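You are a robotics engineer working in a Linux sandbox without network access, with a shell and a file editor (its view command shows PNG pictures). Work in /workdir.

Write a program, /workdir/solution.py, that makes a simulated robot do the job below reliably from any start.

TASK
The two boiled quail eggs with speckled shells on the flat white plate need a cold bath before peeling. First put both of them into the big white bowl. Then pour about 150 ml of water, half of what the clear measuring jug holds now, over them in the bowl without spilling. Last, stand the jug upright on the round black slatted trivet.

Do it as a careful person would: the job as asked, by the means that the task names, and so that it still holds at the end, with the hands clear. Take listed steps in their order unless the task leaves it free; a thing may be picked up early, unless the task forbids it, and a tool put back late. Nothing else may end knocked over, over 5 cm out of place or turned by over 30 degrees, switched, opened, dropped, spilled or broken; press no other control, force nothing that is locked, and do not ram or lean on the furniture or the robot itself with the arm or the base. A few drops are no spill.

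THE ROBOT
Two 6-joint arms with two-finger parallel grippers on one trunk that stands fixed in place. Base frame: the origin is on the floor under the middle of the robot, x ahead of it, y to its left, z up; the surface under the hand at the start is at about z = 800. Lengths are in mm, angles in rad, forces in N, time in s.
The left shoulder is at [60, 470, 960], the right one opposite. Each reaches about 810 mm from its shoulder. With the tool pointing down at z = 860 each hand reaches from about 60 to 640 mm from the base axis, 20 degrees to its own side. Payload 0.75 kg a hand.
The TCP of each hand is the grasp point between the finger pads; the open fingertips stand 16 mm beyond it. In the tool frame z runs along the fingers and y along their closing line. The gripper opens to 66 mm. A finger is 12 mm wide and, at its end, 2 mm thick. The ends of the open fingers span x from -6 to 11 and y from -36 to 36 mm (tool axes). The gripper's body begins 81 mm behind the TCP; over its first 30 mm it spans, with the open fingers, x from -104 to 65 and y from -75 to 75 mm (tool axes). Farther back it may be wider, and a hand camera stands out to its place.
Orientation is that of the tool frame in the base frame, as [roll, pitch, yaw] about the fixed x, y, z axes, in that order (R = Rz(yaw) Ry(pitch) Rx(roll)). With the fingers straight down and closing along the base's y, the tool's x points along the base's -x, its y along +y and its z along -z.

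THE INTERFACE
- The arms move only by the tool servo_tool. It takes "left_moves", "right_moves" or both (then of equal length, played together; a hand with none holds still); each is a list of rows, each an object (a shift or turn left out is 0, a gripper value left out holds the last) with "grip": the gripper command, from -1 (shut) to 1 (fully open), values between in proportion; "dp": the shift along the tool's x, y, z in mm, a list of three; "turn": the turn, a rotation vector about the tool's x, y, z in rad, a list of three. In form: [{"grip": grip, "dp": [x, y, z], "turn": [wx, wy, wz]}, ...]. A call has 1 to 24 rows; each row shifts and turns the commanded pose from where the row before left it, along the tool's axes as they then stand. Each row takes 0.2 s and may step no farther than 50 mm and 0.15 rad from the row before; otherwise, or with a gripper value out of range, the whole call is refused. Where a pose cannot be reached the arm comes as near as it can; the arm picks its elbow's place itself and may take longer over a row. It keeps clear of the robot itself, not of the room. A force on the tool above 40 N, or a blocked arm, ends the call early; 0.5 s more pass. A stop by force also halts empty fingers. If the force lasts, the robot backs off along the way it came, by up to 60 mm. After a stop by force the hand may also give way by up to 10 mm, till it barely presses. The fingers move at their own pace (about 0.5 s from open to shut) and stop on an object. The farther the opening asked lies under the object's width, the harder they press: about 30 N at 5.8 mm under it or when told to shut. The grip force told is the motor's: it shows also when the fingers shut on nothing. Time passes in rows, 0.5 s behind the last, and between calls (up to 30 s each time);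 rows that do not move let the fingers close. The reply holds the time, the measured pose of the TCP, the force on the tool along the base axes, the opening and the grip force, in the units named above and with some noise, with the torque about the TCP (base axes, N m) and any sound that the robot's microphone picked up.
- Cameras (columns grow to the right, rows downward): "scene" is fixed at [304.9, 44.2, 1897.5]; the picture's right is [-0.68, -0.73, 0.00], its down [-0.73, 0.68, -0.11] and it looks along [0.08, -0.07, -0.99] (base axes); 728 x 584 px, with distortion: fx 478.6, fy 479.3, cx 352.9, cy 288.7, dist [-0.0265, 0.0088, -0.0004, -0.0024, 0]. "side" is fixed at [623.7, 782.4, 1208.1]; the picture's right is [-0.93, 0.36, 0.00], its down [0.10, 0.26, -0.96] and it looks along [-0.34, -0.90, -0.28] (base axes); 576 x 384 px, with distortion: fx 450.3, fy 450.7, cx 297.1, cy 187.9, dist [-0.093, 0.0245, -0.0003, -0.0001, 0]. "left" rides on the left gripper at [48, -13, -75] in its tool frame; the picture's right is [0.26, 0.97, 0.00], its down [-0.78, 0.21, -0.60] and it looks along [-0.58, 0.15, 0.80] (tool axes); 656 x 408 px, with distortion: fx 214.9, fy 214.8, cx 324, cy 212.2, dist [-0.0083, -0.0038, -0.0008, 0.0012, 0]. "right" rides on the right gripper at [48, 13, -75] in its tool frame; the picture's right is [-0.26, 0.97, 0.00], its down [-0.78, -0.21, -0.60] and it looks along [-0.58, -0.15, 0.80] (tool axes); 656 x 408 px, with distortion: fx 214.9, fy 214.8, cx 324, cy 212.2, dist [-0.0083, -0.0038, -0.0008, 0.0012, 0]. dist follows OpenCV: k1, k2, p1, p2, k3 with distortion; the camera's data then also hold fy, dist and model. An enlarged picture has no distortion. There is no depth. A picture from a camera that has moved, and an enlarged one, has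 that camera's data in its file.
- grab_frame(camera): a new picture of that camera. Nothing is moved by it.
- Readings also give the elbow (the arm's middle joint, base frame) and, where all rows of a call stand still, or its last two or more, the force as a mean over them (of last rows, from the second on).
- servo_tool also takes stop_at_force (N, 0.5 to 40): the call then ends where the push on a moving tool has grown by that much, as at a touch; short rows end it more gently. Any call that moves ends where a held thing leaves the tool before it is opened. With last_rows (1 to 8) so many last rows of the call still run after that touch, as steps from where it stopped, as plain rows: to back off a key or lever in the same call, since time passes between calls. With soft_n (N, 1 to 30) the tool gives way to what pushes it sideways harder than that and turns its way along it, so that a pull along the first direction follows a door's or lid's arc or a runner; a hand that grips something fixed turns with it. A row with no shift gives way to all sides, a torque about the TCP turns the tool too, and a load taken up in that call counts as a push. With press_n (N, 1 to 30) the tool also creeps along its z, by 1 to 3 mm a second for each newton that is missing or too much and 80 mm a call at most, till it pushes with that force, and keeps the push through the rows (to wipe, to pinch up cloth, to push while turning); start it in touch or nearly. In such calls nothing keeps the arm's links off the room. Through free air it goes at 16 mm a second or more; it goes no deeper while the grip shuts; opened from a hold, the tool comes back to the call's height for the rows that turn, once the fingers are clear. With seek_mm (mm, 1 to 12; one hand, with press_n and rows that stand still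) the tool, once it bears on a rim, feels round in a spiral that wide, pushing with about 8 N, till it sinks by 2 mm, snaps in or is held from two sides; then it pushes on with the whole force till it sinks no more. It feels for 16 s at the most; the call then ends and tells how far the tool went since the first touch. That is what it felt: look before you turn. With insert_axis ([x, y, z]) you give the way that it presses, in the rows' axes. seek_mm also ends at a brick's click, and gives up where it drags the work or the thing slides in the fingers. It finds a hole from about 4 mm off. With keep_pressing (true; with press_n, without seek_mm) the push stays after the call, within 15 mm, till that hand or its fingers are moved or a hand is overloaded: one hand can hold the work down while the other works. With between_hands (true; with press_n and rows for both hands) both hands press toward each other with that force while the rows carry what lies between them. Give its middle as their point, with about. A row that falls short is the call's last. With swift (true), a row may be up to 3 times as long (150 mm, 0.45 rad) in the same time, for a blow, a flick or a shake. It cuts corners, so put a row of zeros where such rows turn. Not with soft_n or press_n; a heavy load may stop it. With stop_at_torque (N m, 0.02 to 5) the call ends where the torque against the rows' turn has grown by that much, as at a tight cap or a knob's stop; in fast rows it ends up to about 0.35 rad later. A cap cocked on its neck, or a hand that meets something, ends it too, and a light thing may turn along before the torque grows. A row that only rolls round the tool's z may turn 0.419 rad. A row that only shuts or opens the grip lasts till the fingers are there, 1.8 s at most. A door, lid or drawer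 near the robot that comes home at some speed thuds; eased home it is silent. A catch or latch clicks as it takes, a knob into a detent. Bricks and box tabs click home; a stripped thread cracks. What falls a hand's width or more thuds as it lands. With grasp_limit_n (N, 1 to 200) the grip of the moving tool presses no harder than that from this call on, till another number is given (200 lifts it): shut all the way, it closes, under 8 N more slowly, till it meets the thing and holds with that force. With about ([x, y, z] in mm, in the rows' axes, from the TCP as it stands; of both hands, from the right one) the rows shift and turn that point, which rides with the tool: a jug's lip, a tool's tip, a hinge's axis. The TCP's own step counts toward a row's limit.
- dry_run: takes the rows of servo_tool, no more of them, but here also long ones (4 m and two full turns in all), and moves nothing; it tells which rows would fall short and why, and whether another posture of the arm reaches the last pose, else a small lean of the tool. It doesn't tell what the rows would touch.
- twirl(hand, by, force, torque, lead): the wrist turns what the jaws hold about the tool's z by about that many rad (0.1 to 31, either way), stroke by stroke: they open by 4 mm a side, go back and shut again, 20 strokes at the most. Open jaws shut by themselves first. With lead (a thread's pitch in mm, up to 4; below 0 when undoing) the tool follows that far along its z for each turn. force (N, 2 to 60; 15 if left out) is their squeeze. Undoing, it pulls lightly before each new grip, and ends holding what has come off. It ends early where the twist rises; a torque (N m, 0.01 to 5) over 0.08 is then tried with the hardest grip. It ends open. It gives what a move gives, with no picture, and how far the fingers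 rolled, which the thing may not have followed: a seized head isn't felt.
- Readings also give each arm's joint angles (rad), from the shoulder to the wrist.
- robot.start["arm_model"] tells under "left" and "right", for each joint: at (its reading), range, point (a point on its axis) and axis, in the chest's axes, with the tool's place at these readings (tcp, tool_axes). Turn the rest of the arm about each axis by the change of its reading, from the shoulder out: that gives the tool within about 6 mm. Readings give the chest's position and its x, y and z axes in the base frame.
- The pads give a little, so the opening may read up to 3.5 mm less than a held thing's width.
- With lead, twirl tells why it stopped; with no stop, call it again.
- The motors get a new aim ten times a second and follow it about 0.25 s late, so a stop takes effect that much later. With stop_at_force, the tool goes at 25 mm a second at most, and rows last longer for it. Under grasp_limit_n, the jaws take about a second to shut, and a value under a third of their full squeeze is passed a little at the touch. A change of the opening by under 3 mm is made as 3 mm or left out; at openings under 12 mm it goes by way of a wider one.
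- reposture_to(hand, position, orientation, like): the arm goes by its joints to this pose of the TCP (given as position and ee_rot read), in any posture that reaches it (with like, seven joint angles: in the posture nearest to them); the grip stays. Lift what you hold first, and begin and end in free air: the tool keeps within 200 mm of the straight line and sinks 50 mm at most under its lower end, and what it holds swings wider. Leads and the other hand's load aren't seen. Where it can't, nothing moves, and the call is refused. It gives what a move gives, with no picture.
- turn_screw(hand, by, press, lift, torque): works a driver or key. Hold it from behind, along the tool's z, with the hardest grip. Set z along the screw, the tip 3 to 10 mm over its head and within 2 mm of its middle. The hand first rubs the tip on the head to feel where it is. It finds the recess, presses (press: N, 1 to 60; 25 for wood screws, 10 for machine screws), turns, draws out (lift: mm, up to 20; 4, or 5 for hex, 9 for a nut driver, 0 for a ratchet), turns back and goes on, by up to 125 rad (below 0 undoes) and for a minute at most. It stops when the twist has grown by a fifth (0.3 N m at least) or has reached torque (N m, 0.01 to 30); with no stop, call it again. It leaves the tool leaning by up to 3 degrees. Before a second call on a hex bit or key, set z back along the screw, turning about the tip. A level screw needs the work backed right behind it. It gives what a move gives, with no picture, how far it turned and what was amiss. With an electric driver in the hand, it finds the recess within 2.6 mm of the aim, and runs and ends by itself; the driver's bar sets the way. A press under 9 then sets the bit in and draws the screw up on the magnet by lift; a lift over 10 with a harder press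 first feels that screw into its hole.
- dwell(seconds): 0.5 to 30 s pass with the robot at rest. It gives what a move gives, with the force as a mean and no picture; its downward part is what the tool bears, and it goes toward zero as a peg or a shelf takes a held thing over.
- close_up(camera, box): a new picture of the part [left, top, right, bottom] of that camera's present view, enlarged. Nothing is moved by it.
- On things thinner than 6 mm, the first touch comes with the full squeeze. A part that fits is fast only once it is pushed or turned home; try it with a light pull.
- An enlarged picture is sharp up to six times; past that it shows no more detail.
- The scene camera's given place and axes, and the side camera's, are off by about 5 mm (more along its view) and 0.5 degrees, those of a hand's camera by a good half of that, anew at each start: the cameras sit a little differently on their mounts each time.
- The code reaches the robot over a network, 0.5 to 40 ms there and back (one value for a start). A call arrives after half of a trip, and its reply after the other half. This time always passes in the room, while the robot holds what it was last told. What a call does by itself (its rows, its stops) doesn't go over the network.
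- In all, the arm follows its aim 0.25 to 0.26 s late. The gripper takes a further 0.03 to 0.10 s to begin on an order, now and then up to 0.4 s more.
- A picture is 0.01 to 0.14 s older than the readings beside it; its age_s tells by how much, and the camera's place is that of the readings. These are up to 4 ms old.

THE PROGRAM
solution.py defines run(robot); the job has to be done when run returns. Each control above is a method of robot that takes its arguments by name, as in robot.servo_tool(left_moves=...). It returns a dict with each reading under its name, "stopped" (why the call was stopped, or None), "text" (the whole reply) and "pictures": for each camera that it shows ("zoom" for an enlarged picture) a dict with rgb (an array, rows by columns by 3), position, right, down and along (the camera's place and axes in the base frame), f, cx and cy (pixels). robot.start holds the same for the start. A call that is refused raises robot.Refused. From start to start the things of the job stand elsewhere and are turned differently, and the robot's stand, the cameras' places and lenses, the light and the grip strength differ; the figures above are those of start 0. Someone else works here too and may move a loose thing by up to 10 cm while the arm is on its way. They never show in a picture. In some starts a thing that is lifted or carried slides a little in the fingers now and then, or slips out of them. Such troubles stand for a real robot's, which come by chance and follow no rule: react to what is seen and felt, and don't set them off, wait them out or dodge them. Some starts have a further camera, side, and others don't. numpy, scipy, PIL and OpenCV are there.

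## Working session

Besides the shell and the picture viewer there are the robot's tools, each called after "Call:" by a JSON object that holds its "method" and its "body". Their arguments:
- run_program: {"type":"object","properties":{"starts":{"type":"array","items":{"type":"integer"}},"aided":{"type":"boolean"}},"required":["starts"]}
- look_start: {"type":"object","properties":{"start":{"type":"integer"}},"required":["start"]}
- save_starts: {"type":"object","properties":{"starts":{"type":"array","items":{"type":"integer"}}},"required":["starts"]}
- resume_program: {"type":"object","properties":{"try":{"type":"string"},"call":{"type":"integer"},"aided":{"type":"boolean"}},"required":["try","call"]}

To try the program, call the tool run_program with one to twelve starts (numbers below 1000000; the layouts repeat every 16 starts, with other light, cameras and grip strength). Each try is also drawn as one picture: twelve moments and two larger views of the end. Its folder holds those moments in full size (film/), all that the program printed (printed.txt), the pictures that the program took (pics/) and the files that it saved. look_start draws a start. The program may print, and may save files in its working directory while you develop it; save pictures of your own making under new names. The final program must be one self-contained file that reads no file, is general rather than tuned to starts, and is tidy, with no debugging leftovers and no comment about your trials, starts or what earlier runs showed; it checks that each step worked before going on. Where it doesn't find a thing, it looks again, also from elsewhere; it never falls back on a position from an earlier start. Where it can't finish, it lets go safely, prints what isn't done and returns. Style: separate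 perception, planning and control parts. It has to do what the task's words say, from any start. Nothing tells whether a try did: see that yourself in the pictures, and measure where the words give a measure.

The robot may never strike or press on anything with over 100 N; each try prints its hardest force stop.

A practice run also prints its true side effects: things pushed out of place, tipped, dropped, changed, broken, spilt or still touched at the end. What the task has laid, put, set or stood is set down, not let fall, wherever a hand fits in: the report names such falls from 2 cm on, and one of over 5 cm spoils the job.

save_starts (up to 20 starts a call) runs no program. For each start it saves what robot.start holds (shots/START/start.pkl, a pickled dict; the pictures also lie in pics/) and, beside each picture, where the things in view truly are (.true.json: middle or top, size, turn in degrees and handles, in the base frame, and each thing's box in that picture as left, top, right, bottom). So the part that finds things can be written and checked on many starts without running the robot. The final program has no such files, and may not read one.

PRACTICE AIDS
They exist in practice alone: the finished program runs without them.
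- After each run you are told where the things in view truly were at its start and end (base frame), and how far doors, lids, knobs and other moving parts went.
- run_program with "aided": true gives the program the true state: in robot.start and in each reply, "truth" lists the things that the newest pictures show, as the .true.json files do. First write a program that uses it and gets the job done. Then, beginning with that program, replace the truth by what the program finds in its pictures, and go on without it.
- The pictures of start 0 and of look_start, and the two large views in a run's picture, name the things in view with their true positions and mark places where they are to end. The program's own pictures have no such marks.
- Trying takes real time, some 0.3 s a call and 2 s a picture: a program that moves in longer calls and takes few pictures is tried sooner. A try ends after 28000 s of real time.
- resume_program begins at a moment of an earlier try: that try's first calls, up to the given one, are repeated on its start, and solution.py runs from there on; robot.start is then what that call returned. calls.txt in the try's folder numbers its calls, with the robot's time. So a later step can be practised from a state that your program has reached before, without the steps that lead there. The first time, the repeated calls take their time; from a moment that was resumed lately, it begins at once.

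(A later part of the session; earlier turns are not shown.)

```bash
cd /workdir/dev; cat src/20_perception.py
```

```text
# ---------------------------------------------------------------------------------------------
# Perception
# ---------------------------------------------------------------------------------------------

WORK_MIDDLE, WORK_HALF = np.array([520.0, 0.0, 0.0]), (330, 680)


class View:
    """A picture and its camera. What is hidden or outside the picture reads as NaN."""

    def __init__(self, picture):
        self.rgb = np.array(picture['rgb'], np.float32)
        self.eye = np.array(picture['position'], float)
        u, _, vt = np.linalg.svd(np.array([picture[k] for k in ('right', 'down', 'along')], float).T)
        self.axes = u @ vt
        self.focal = np.array([picture['f'], picture.get('fy', picture['f'])], float)
        self.middle = np.array([picture['cx'], picture['cy']], float)
        self.dist = picture.get('dist', np.zeros(5))
        self.size = np.array(self.rgb.shape[1::-1])

    @property
    def tone(self):
        return np.log(self.rgb.mean(2) + 10)

    @property
    def yellow(self):
        return np.log(self.rgb[..., :2].mean(2) + 20) - np.log(self.rgb[..., 2] + 20)

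    @property
    def cyan(self):
        return np.log(self.rgb[..., 1:].mean(2) + 20) - np.log(self.rgb[..., 0] + 20)

    def project(self, points):
        local = (points - self.eye) @ self.axes
        flat = local[..., :2] / np.maximum(local[..., 2:], 1.0)
        x, y = flat[..., 0], flat[..., 1]
        k1, k2, p1, p2, k3 = self.dist
        r2 = np.minimum(x * x + y * y, 4.0)
        gain = 1 + r2 * (k1 + r2 * (k2 + r2 * k3))
        bent = np.stack([x * gain + 2 * p1 * x * y + p2 * (r2 + 2 * x * x),
                         y * gain + 2 * p2 * x * y + p1 * (r2 + 2 * y * y)], -1)
        return bent * self.focal + self.middle

    @property
    def frame(self):
        return pose(self.eye, self.axes)

    def place(self, frame):
        self.eye, self.axes = frame[:3, 3], frame[:3, :3]

    def pixels_per_mm(self, point):
        return self.focal[0] / ((point - self.eye) @ self.axes[:, 2])

    def box_around(self, points):
        """The part of the picture that holds the points, in the picture's own proportions."""
        pixels = self.project(points)
        low, high = pixels.min(0), pixels.max(0)
        half = min(((high - low) / self.size).max(), 1.0) * self.size / 2
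        middle = np.clip((low + high) / 2, half, self.size - half)
        return [int(v) for v in (*(middle - half), *(middle + half))]

    def hide(self, points):
        """Blanks out the convex body that has these corners."""
        hull = cv2.convexHull(np.clip(self.project(points), -1e4, 1e4).astype(np.int32))
        mask = cv2.fillConvexPoly(np.zeros(self.rgb.shape[:2], np.uint8), hull, 1)
        grow = 2 * int(self.focal[0] / 45) + 1
        self.rgb[cv2.dilate(mask, np.ones((grow, grow), np.uint8)) > 0] = np.nan


def sample(image, pixels):
    return map_coordinates(image, [pixels[..., 1], pixels[..., 0]], order=1, cval=np.nan)


def blur(image, sigma):
    return cv2.GaussianBlur(image, (0, 0), max(sigma, 0.3))


class Chart:
    """A level plane as it looks from straight above, on a grid in mm."""

    def __init__(self, view, image, centre, half, step):
        xs, ys = (np.arange(-h, h + step / 2, step) for h in np.broadcast_to(half, 2))
        self.step = step
        self.points = centre + np.stack([*np.meshgrid(xs, ys, indexing='ij'), np.zeros((len(xs), len(ys)))], -1)
        self.image = sample(blur(image, 0.4 * step * view.pixels_per_mm(centre)), view.project(self.points))

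    def rings(self, radii, rate, count=60):
        """For each cell the mean, over all directions, of `rate` of the values found at those distances."""
        pad = int(max(radii) / self.step) + 2
        wide = np.pad(self.image, pad, constant_values=np.nan)
        rows, columns = self.image.shape
        total = np.zeros_like(self.image)
        for way in direction(angles(count))[:, :2]:
            cells = pad + np.rint(np.outer(radii, way) / self.step).astype(int)
            total += np.nan_to_num(rate(*(wide[i:i + rows, j:j + columns] for i, j in cells)))
        return total / count

    def peaks(self, score, apart, count):
        """The best places as (score, point), no two of them nearer than `apart`."""
        score, found = np.nan_to_num(score, nan=-np.inf), []
        for _ in range(count):
            cell = np.unravel_index(score.argmax(), score.shape)
            found.append((score[cell], self.points[cell]))
            score = np.where(span(self.points, self.points[cell]) < apart, -np.inf, score)
        return found


def brighter_inside(limit):
    return lambda inner, outer: np.clip((inner - outer) / limit, -0.5, 1)


def bright_line(limit):
    return lambda inner, middle, outer: np.clip((middle - np.maximum(inner, outer)) / limit, -0.3, 1)


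def normals_of(pixels):
    """Unit normals of a curve in a picture; outward for one that runs anticlockwise as seen from above."""
    along = np.gradient(pixels, axis=0)
    return np.stack([-along[:, 1], along[:, 0]], -1) / (np.linalg.norm(along, axis=-1, keepdims=True) + 1e-9)


def balanced(kernel):
    """The kernel with its positive and its negative part each scaled to a sum of one."""
    return kernel / np.where(kernel > 0, kernel[kernel > 0].sum(), -kernel[kernel < 0].sum())


TAPS = np.linspace(-3, 3, 19)
BELL = np.exp(-TAPS ** 2 / 2)
EDGE_KERNELS = {'drop': balanced(-TAPS * BELL), 'line': balanced((1 - TAPS ** 2) * BELL)}


def trace(image, pixels, reach, width, kind):
    """Looks across a curve for a 'drop' in brightness or a bright 'line'.

    Gives the best place by each point, the curve's normal there and the contrast (NaN where hidden).
    """
    normals = normals_of(pixels)
    step = width / 3
    offsets = np.arange(-int(reach / step) - 9, int(reach / step) + 10) * step
    profile = sample(image, pixels[:, None] + offsets[:, None] * normals[:, None])
    response = correlate1d(profile, EDGE_KERNELS[kind], axis=1)[:, 9:-9]
    best = np.nan_to_num(response, nan=-np.inf).argmax(1)
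    contrast = np.where(np.isnan(response[:, response.shape[1] // 2]), np.nan, response[np.arange(len(best)), best])
    return pixels + offsets[9 + best, None] * normals, normals, contrast


@dataclass
class Fit:
    """A fitted shape: its parameters and, curve by curve, how many points it has, has in view and has on an edge."""
    values: np.ndarray
    points: np.ndarray
    seen: np.ndarray
    hits: np.ndarray

    def in_view(self):
        return self.seen.sum() / self.points.sum()

    def matched(self, curves=slice(None)):
        return self.hits[curves].sum() / max(self.seen[curves].sum(), 1)


def fit_curves(view, curves, kinds, start, spread, reaches, width, contrast):
    """Fits the parameters of `curves`, which gives curves in space, to edges of the given kinds in a picture.

    `spread` is how far each parameter may stray; `reaches` (how far to look, pass by pass) and `width`
    (the blur of an edge) are in mm.
    """
    start, spread = np.array(start, float), np.array(spread, float)
    values, scale = start, view.pixels_per_mm(curves(start)[0].mean(0))
    width, tone = max(width * scale, 0.8), view.tone
    for reach in reaches:
        traces = [trace(tone, view.project(curve), reach * scale, width, kind)
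                  for curve, kind in zip(curves(values), kinds)]
        found, normals, strength = (np.concatenate(part) for part in zip(*traces))
        good, slack = strength > contrast, max(reach * scale / 6, width / 2)

        def misses(trial):
            return good * np.nan_to_num(((view.project(np.vstack(curves(trial))) - found) * normals).sum(1)) / slack

        def residuals(trial):
            miss = misses(trial)
            return np.r_[np.sign(miss) * np.sqrt(np.log1p(miss * miss)), (trial - start) / spread]

        values = least_squares(residuals, values, x_scale=spread, max_nfev=25).x
    points = np.array([len(part[0]) for part in traces])
    on_edge = good & (abs(misses(values)) < 2)
    seen, hits = np.add.reduceat([np.isfinite(strength), on_edge], np.cumsum(points) - points, 1, int)
    return Fit(values, points, seen, hits)


def find_white_disc(view, radius, height, near=None):
    """The middle of the rim of a white dish, or None."""
    centre, half = (WORK_MIDDLE, WORK_HALF) if near is None else (near, radius + 150)
    chart = Chart(view, view.tone, at_height(centre, height), half, 3.0)
    white = np.nanpercentile(chart.image, 98)
    score = chart.rings([radius - 6, radius + 6], brighter_inside(0.4))
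    for ring in (0.55, 0.85):
        score += chart.rings([ring * radius], lambda tone: np.clip(tone - white + 0.45, -0.5, 0.1), 24)
    for _, point in chart.peaks(score, radius / 2, 2):
        fit = fit_curves(view, lambda v: [circle(point + v, radius)], ['drop'],
                         (0, 0, 0), (20, 20, 6), (10, 5, 4), 2, 0.2)
        has_rim = fit.in_view() * fit.matched() > 0.4 and abs(fit.values[2]) < 30
        inside = sample(view.tone, view.project(circle(point, 0.8 * radius)))
        if has_rim and np.nanpercentile(inside, 65) > white - 0.4:
            return level_with(view, point + fit.values, height)
    return None


def level_with(view, point, height):
    """The point at that height which the camera sees in the same place."""
    return view.eye + (point - view.eye) * (height - view.eye[2]) / (point[2] - view.eye[2])


def find_cups(view):
    """The middles of the rims of the cups that stand about."""
    chart = Chart(view, np.log(view.rgb.max(2) + 10), at_height(WORK_MIDDLE, CUP_RIM), WORK_HALF, 2.5)
    score = chart.rings([CUP_RADIUS - 3, CUP_RADIUS + 6], brighter_inside(0.8))
    return [point for value, point in chart.peaks(score, 90, 4) if value > 0.55]


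def slat_waves(chart):
    """The chart's fine detail times a wave of the slats' pitch, for each direction in turn."""
    filled = np.where(np.isnan(chart.image), np.nanmedian(chart.image), chart.image)
    detail = np.clip(filled - blur(filled, 9 / chart.step), -0.2, 0.2)
    for way in direction(np.linspace(0, np.pi, 45, endpoint=False)):
        yield detail * np.exp(2j * np.pi * (chart.points @ way) / SLAT_PITCH)


def trivet_guesses(view):
    """Places with stripes of the trivet's pitch, the likeliest first."""
    chart = Chart(view, view.tone, at_height(WORK_MIDDLE, TRIVET_TOP), WORK_HALF, 3.0)
    score = np.max([np.hypot(blur(wave.real, 13), blur(wave.imag, 13)) for wave in slat_waves(chart)], axis=0)
    score[chart.points[..., 0] < STAND_FRONT + TRIVET_RADIUS] = 0
    return [point for value, point in chart.peaks(score, TRIVET_RADIUS, 3) if value > 0.012]


def fit_trivet(view, guess, reach=40):
    """The middle of the trivet's top from a close picture, by a ring with slats in it; or None."""
    def stands_out(ring, gap):
        return np.clip((ring - gap) / 0.3, -0.3, 1)

    chart = Chart(view, view.tone, guess, TRIVET_RADIUS + reach, 1.0)
    score = sum(chart.rings(TRIVET_RADIUS + np.array([-5, beside]), stands_out, 90) for beside in (-12, 2))
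    value, point = chart.peaks(score, 1, 1)[0]
    if value < 0.7:
        return None
    inside = Chart(view, view.tone, point, 76, 2.0)
    stripes = max(abs(wave[span(inside.points, point) < 76].mean()) for wave in slat_waves(inside))
    return point if stripes > 0.018 else None


def jug_top_curves(jug):
    """The rim and the two sides of the handle's upper arm."""
    turn, arm = angles(150), np.linspace(-66, -88, 14)
    radius = JUG_RADIUS + SPOUT_LENGTH * np.exp(-(turn / 0.314) ** 2)
    sides = [np.outer(arm[::side], (1, 0, 0)) + (0, side * HANDLE_TOP_WIDTH / 2, HANDLE_TOP) for side in (1, -1)]
    return [transform(jug, curve) for curve in (radius[:, None] * direction(turn) + JUG_HEIGHT * UP, *sides)]


JUG_TOP_KINDS = ('line', 'drop', 'drop')


def jug_guesses(view, foot=COUNTER):
    """Places with a thin bright ring above a pale disc of water, as the middle of the jug's rim."""
    rim = Chart(view, view.tone, at_height(WORK_MIDDLE, foot + JUG_HEIGHT), WORK_HALF, 2.0)
    water = Chart(view, view.tone, at_height(WORK_MIDDLE, foot + 35), WORK_HALF, 2.0)
    disc = cv2.dilate(water.rings([46, 55], brighter_inside(0.15), 40), np.ones((7, 7), np.uint8))
    score = rim.rings(JUG_RADIUS + np.array([-4, 0, 4]), bright_line(0.08)) + 0.5 * disc
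    return [point for _, point in rim.peaks(score, 50, 5)]


def find_rim(view, guess, reach):
    """How clearly a close picture shows the jug's rim near the guess, and where its middle is."""
    chart = Chart(view, view.tone, guess, JUG_RADIUS + reach + 5, 0.8)
    return chart.peaks(chart.rings(JUG_RADIUS + np.array([-2.4, 0, 2.4]), bright_line(0.08), 90), 1, 1)[0]


def find_water(view, guess, level, reach):
    """How clearly a close picture shows the pale disc of a jug's water near the guess, and where its middle is."""
    chart = Chart(view, view.tone, guess, water_radius(level) + reach + 5, 1.0)
    return chart.peaks(chart.rings(water_radius(level) + np.array([-3, 3]), brighter_inside(0.25)), 1, 1)[0]


def fit_jug(view, guess):
    """The pose of an upright jug from a close picture, given roughly the middle of its rim; or None."""
    foot = find_rim(view, guess, 20)[1] - JUG_HEIGHT * UP
    tone, scale = view.tone, view.pixels_per_mm(guess)

    def evidence(yaw):
        curves = zip(jug_top_curves(pose(foot, rot('z', yaw))), JUG_TOP_KINDS, (0.8, 2.0, 2.0))
        return sum(np.nansum(np.clip(trace(tone, view.project(curve), near * scale, 0.7 * scale, kind)[2], 0, 0.08))
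                   for curve, kind, near in curves)

    fit = fit_curves(view, lambda v: jug_top_curves(pose(foot + v[:3], rot('z', v[3]))), JUG_TOP_KINDS,
                     (0, 0, 0, max(angles(120), key=evidence)), (5, 5, 15, 0.2), (2.5, 1.5, 1.5), 0.7, 0.03)
    if fit.in_view() < 0.6 or fit.matched(0) < 0.55:
        return None
    rim = level_with(view, foot + fit.values[:3] + JUG_HEIGHT * UP, guess[2])
    return pose(rim - JUG_HEIGHT * UP, rot('z', fit.values[3]))


def loose_egg_guesses(view, near):
    """Small bright spots on the dark counter around a place."""
    chart = Chart(view, view.tone, at_height(near, COUNTER + EGG_WIDTH / 2), 380, 2.5)
    score = chart.rings([6, 24], brighter_inside(0.6), 16)
    return [point for value, point in chart.peaks(score, 30, 6) if value > 0.5]


def find_eggs(view, middle, radius):
    """The eggs within `radius` of `middle`, at its height: blobs yellower than a dish or brighter than the counter."""
    chart = Chart(view, view.yellow, middle, radius + 25, 0.7)
    tone = Chart(view, view.tone, middle, radius + 25, 0.7).image
    inside = (span(chart.points, middle) < radius + 12) & np.isfinite(tone)
    if inside.sum() < 2000:
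        return []
    ground, brightest = np.percentile(tone[inside], (40, 97))
    if middle[2] > COUNTER + EGG_WIDTH / 2 + 2:
        white = np.percentile(tone[inside], 75)
        tint = blur(chart.image - np.median(chart.image[inside & (tone > white - 0.3)]), 1.0)
        lit = inside & (tone > white - 1.1)
        mask = lit & (tint > max(0.05, 0.5 * np.nanpercentile(tint[lit], 100 - 100 * 500 / lit.sum())))
    else:
        mask = inside & (tone > ground + max(0.25, 0.4 * (brightest - ground)))
    mask = cv2.morphologyEx(mask.astype(np.uint8), cv2.MORPH_OPEN, np.ones((5, 5), np.uint8))
    eggs = []
    for contour in cv2.findContours(mask, cv2.RETR_EXTERNAL, cv2.CHAIN_APPROX_NONE)[0]:
        body = cv2.fillConvexPoly(np.zeros_like(mask), cv2.convexHull(contour), 1) > 0
        eggs += eggs_in_blob(view, chart.points[body], chart.step)
    return eggs


def eggs_in_blob(view, points, step):
    """No egg, one egg or two that touch, from the cells of a blob."""
    centre = points.mean(0)
    sight = (centre - view.eye) / np.linalg.norm(centre - view.eye)
    share = len(points) * step ** 2 * abs(sight[2]) / (np.pi / 4 * EGG_LENGTH * EGG_WIDTH)
    slant = direction(bearing(sight))
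    upright = (points - centre) - np.outer((points - centre) @ slant, slant) * (1 - abs(sight[2]))
    spreads, axes = np.linalg.eigh(np.cov(upright[:, :2].T) + 1e-3 * np.eye(2))
    if 1.5 < share < 2.8 and spreads[1] > 2 * spreads[0]:
        half = upright[:, :2] @ axes[:, 1] > 0
        return eggs_in_blob(view, points[half], step) + eggs_in_blob(view, points[~half], step)
    return [Egg(centre, bearing(axes[:, 1]))] if 0.45 < share < 1.5 and spreads[1] < 4 * spreads[0] else []


def crest(places, values, reach):
    """The middle of the highest peak of the values, from the part that stands above half its height."""
    peak = values.argmax()
    near = slice(max(peak - reach, 0), peak + reach + 1)
    return np.average(places[near], weights=np.maximum(values[near] - values[peak] / 2, 0))


def water_in_jug(view, jug):
    """How much water a close picture from above shows in a standing jug, by its far shore; None if that is unclear."""
    fit = fit_curves(view, lambda v: jug_top_curves(shifted(jug, v)), JUG_TOP_KINDS,
                     (0, 0, 0), (8, 8, 20), (2.5, 1.5, 1.5), 0.7, 0.03)
    foot, levels = jug[:3, 3] + fit.values, np.arange(20, 90, 0.25)
    ways, tone = direction(bearing(foot - view.eye) + np.linspace(-1, 1, 40)), blur(view.tone, 1.0)
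    shores = foot + water_radius(levels)[:, None, None] * ways + levels[:, None, None] * UP
    wet, dry = (sample(tone, view.project(shores + beyond * ways)) for beyond in (0.0, 1.4))
    drop = np.median(np.nan_to_num(wet - dry), axis=1)
    return float(jug_content(crest(levels, drop, 40))) if drop.max() > 0.08 else None


def water_in_bowl(view, bowl):
    """How much water a close picture shows in the bowl, by its bluish disc; None if the bowl is not in that place."""
    fit = fit_curves(view, lambda v: [circle(bowl + v, BOWL_RADIUS)], ['drop'],
                     (0, 0, 0), (8, 8, 15), (8, 5, 3, 3), 1.2, 0.2)
    middle = bowl + fit.values
    if fit.matched() < 0.3 or span(level_with(view, middle, BOWL_RIM), bowl) > 6:
        return None
    radii = np.arange(46, 96, 0.25)
    depth = BOWL_RIM - np.interp(radii, *np.transpose(BOWL_PROFILE))
    pixels = view.project(middle + radii[:, None] * direction(angles(180))[:, None] - depth[:, None] * UP)
    tone, cyan = sample(view.tone, pixels), sample(blur(view.cyan, 1.0), pixels)
    cyan = cyan[tone[:, radii > 60].min(1) > np.nanpercentile(tone, 90) - 0.9]
    if len(cyan) < 40:
        return None
    tint = np.median(cyan - cyan[:, -20:].mean(1, keepdims=True), axis=0)
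    drop = tint[:-10] - tint[10:]
    if drop.max() < 0.018:
        return 0.0
    edge = crest(radii[5:-5], drop, 12)
    band, pool = np.interp([edge - 1.7, edge - 11], radii, tint)
    rippled = edge > 62.5 and band < 1.35 * pool
    return float(np.interp(edge + MENISCUS * rippled, *np.transpose(BOWL_CONTENT)))


HAND_SPREAD = np.array([15, 15, 12, 0.06, 0.06, 0.04])
WRIST_SPREAD = np.array([1.5, 1.5, 1.5, 0.008, 0.008, 0.008])
SEAT_SPREAD = np.array([2.5, 2, 3, 0.006, 0.006, 0.006])


def hand_error(values, pivot):
    """The motion from where a hand is thought to be to where it is: a shift and a turn about a point."""
    return shifted(turned_about(pivot, rotation(values[3:6])), values[:3])


def likely_shifts(view, curves, kinds, reach, count=4):
    """The shifts of the camera, up to `reach`, that best lay the curves on edges of the picture, as (score, shift)."""
    scale, tone, step = view.pixels_per_mm(curves[0].mean(0)), view.tone, reach / 9
    down, right = np.gradient(blur(tone, 0.7 * step * scale) * scale * step / 0.06)
    sharp = np.clip((blur(tone, 0.7 * scale) - blur(tone, 2 * scale)) / 0.04, 0, 1)
    ridge = blur(cv2.dilate(np.nan_to_num(sharp), np.ones((3, 3))), scale)
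    ridge[np.isnan(sharp)] = np.nan
    ridge -= 1.5 * np.nanmean(ridge)
    shifts = step * np.array(list(itertools.product(range(-9, 10), range(-9, 10), range(-6, 7))))
    score = -0.004 * (shifts / step ** 2 * shifts).sum(1)
    for curve, kind in zip(curves, kinds):
        pixels, normals = view.project(curve[::2] - shifts[:, None]), normals_of(view.project(curve))[::2]
        drop = -sample(right, pixels) * normals[:, 0] - sample(down, pixels) * normals[:, 1]
        score += np.nansum(sample(ridge, pixels) if kind == 'line' else np.clip(drop, -0.3, 1), axis=1)
    best = []
    for _ in range(count):
        shift = shifts[score.argmax()]
        best.append((score.max(), shift))
        score[np.linalg.norm(shifts - shift, axis=1) < 3 * step] = -np.inf
    return best


def sight_dish(view, tcp, centre, radius):
    """The hand's error from its own picture of a white dish whose rim is known; or None."""
    rim = circle(centre, radius, 180)
    fits = [fit_curves(view, lambda v: [transform(np.linalg.inv(hand_error(v, tcp)), rim)], ['drop'],
                       (*shift, 0, 0, 0), HAND_SPREAD, (14, 8, 4, 3), 1.0, 0.25)
            for _, shift in likely_shifts(view, [rim], ['drop'], 45, 3)]
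    fits = [fit for fit in fits if np.linalg.norm(fit.values[:3]) < 38 and np.linalg.norm(fit.values[3:]) < 0.14]
    fit = max(fits, key=lambda fit: fit.hits.sum(), default=None)
    return hand_error(fit.values, tcp) if fit and fit.in_view() > 0.3 and fit.matched() > 0.45 else None


def cone_outline(eye, low, high, count):
    """The left side, the right side and the near foot of an upright cone, given by (radius, height) at its ends."""
    radius, height = np.linspace(low, high, count).T[..., None]
    at_eye = low[0] + (high[0] - low[0]) * (eye[2] - low[1]) / (high[1] - low[1])
    half = np.arccos(np.clip(at_eye / np.hypot(*eye[:2]), -1, 1))
    left, right = (radius * direction(bearing(eye) + side * half) + height * UP for side in (-1, 1))
    return left[::-1], right, low[0] * direction(bearing(eye) + np.linspace(-half, half, 2 * count)) + low[1] * UP


def jug_curves(jug, eye, level):
    """The edges that an upright jug shows to an eye nearby: those of its top, of the handle's bar and of the water."""
    eye = transform(np.linalg.inv(jug), eye)[0]
    bar, section = np.array([-HANDLE_RADIUS, 0, 0]), np.array([HANDLE_THICKNESS / 2, HANDLE_WIDTH / 2, 1])
    outline = cone_outline((eye - bar) / section, (1, HANDLE_END + 8), (1, 110), 24)
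    sides = [bar + section * side for side in outline[:2]]
    arc = np.linspace(-1, 1, 7)[:, None]
    end = bar + 4 * np.sin(arc) * direction(bearing(eye - bar) + np.pi / 2) + (HANDLE_END + 4 - 4 * np.cos(arc)) * UP
    handle = [curve - np.outer(curve[:, 2] - PINCH_HEIGHT, (0.05, 0, 0)) for curve in (*sides, end)]
    wall = cone_outline(eye, (JUG_FLOOR_RADIUS, JUG_FLOOR), (water_radius(level), level), 14)
    shores = [water_radius(level) * direction(bearing(eye) + turn) + level * UP
              for turn in (np.linspace(1.2, -1.2, 28), np.pi + np.linspace(-1.4, 1.4, 24))]
    return jug_top_curves(jug) + [transform(jug, curve) for curve in (*handle, *wall, *shores)]


JUG_KINDS, HANDLE_CURVES = JUG_TOP_KINDS + 8 * ('drop',), slice(1, 6)


def sight_jug(view, tool, jug, level, afresh):
    """The hand's error from its own picture of the jug, with water at about that level; or None.

    The error is taken to be a swing about the wrist and, where it is searched for afresh, a shift as well.
    From over the jug only its top is of use.
    """
    count = len(JUG_TOP_KINDS if span(view.eye, jug[:3, 3]) < 105 else JUG_KINDS)
    pivot, spread = (tool[:3, 3], HAND_SPREAD / 2) if afresh else (wrist_of(tool), WRIST_SPREAD)

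    def curves(values):
        return jug_curves(np.linalg.inv(hand_error(values, pivot)) @ jug, view.eye, values[6])[:count]

    def swings(*steps):
        turns = np.array(list(itertools.product(*steps))) @ tool[:3, :2].T
        return [np.r_[np.cross(turn, pivot - wrist_of(tool)), turn, level] for turn in turns]

    if afresh:
        guesses = [(score, swung + np.r_[shift, 0, 0, 0, 0]) for swung in swings(*2 * [(0, -0.055, 0.055)])
                   for score, shift in likely_shifts(view, curves(swung), JUG_KINDS, 18, 2)]
        starts = [start for _, start in sorted(guesses, key=lambda guess: -guess[0])[:10]]
    else:
        starts = swings((0, -0.025, 0.025, -0.05, 0.05), (0, -0.025, 0.025))
    fits = [fit_curves(view, curves, JUG_KINDS, start, (*spread, 3), (6, 4, 3, 2, 2), 0.8, 0.04) for start in starts]
    fit = max(fits, key=lambda fit: fit.hits.sum() + fit.hits[HANDLE_CURVES].sum() - 0.25 * fit.seen.sum())
    if fit.in_view() < 0.25 or fit.matched() < 0.45 or (count > 3 and fit.matched(HANDLE_CURVES) < 0.28):
        return None
    return hand_error(fit.values, pivot)


def finger_outline(opening):
    """The edges that the fingertips show to the hand's camera, in the tool frame."""
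    edges = [np.linspace((14.0, 13.6, -12), (8.8, 3.2, 13), 20), np.linspace((6, 0.3, 16.4), (-2, 0.2, 15.7), 6),
             np.linspace((-2.6, 0.5, 13), (-16.2, 4.2, -25), 20)]
    return [((edge + (0, opening / 2, 0)) * (1, side, 1))[::-side] for side in (-1, 1) for edge in edges]


def sight_fingers(view, opening):
    """The error of a camera's place in the tool frame, from its picture of the open fingers; or None."""
    edges, kinds = finger_outline(opening), 6 * ['drop']
    fit = max((fit_curves(view, lambda v: [transform(np.linalg.inv(hand_error(v, view.eye)), edge) for edge in edges],
                          kinds, (*shift, 0, 0, 0), SEAT_SPREAD, (2.5, 1.5, 1.2), 0.5, 0.12)
               for _, shift in likely_shifts(view, edges, kinds, 9)), key=lambda fit: fit.hits.sum())
    return hand_error(fit.values, view.eye) if fit.matched() > 0.9 else None


def finger_points(opening, side):
    """Points on one finger's edges in the tool frame."""
    sections = ((16, 6, 0, 2), (0, 11, 1, 10), (-20, 19, 3, 20), (-40, 27, 5, 27), (-60, 24, 6, 28), (-80, 20, 6, 28))
    return np.array([(2 + x, side * (opening / 2 + y), z)
                     for z, width, inner, outer in sections for x in (-width, width) for y in (inner, outer)], float)
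```

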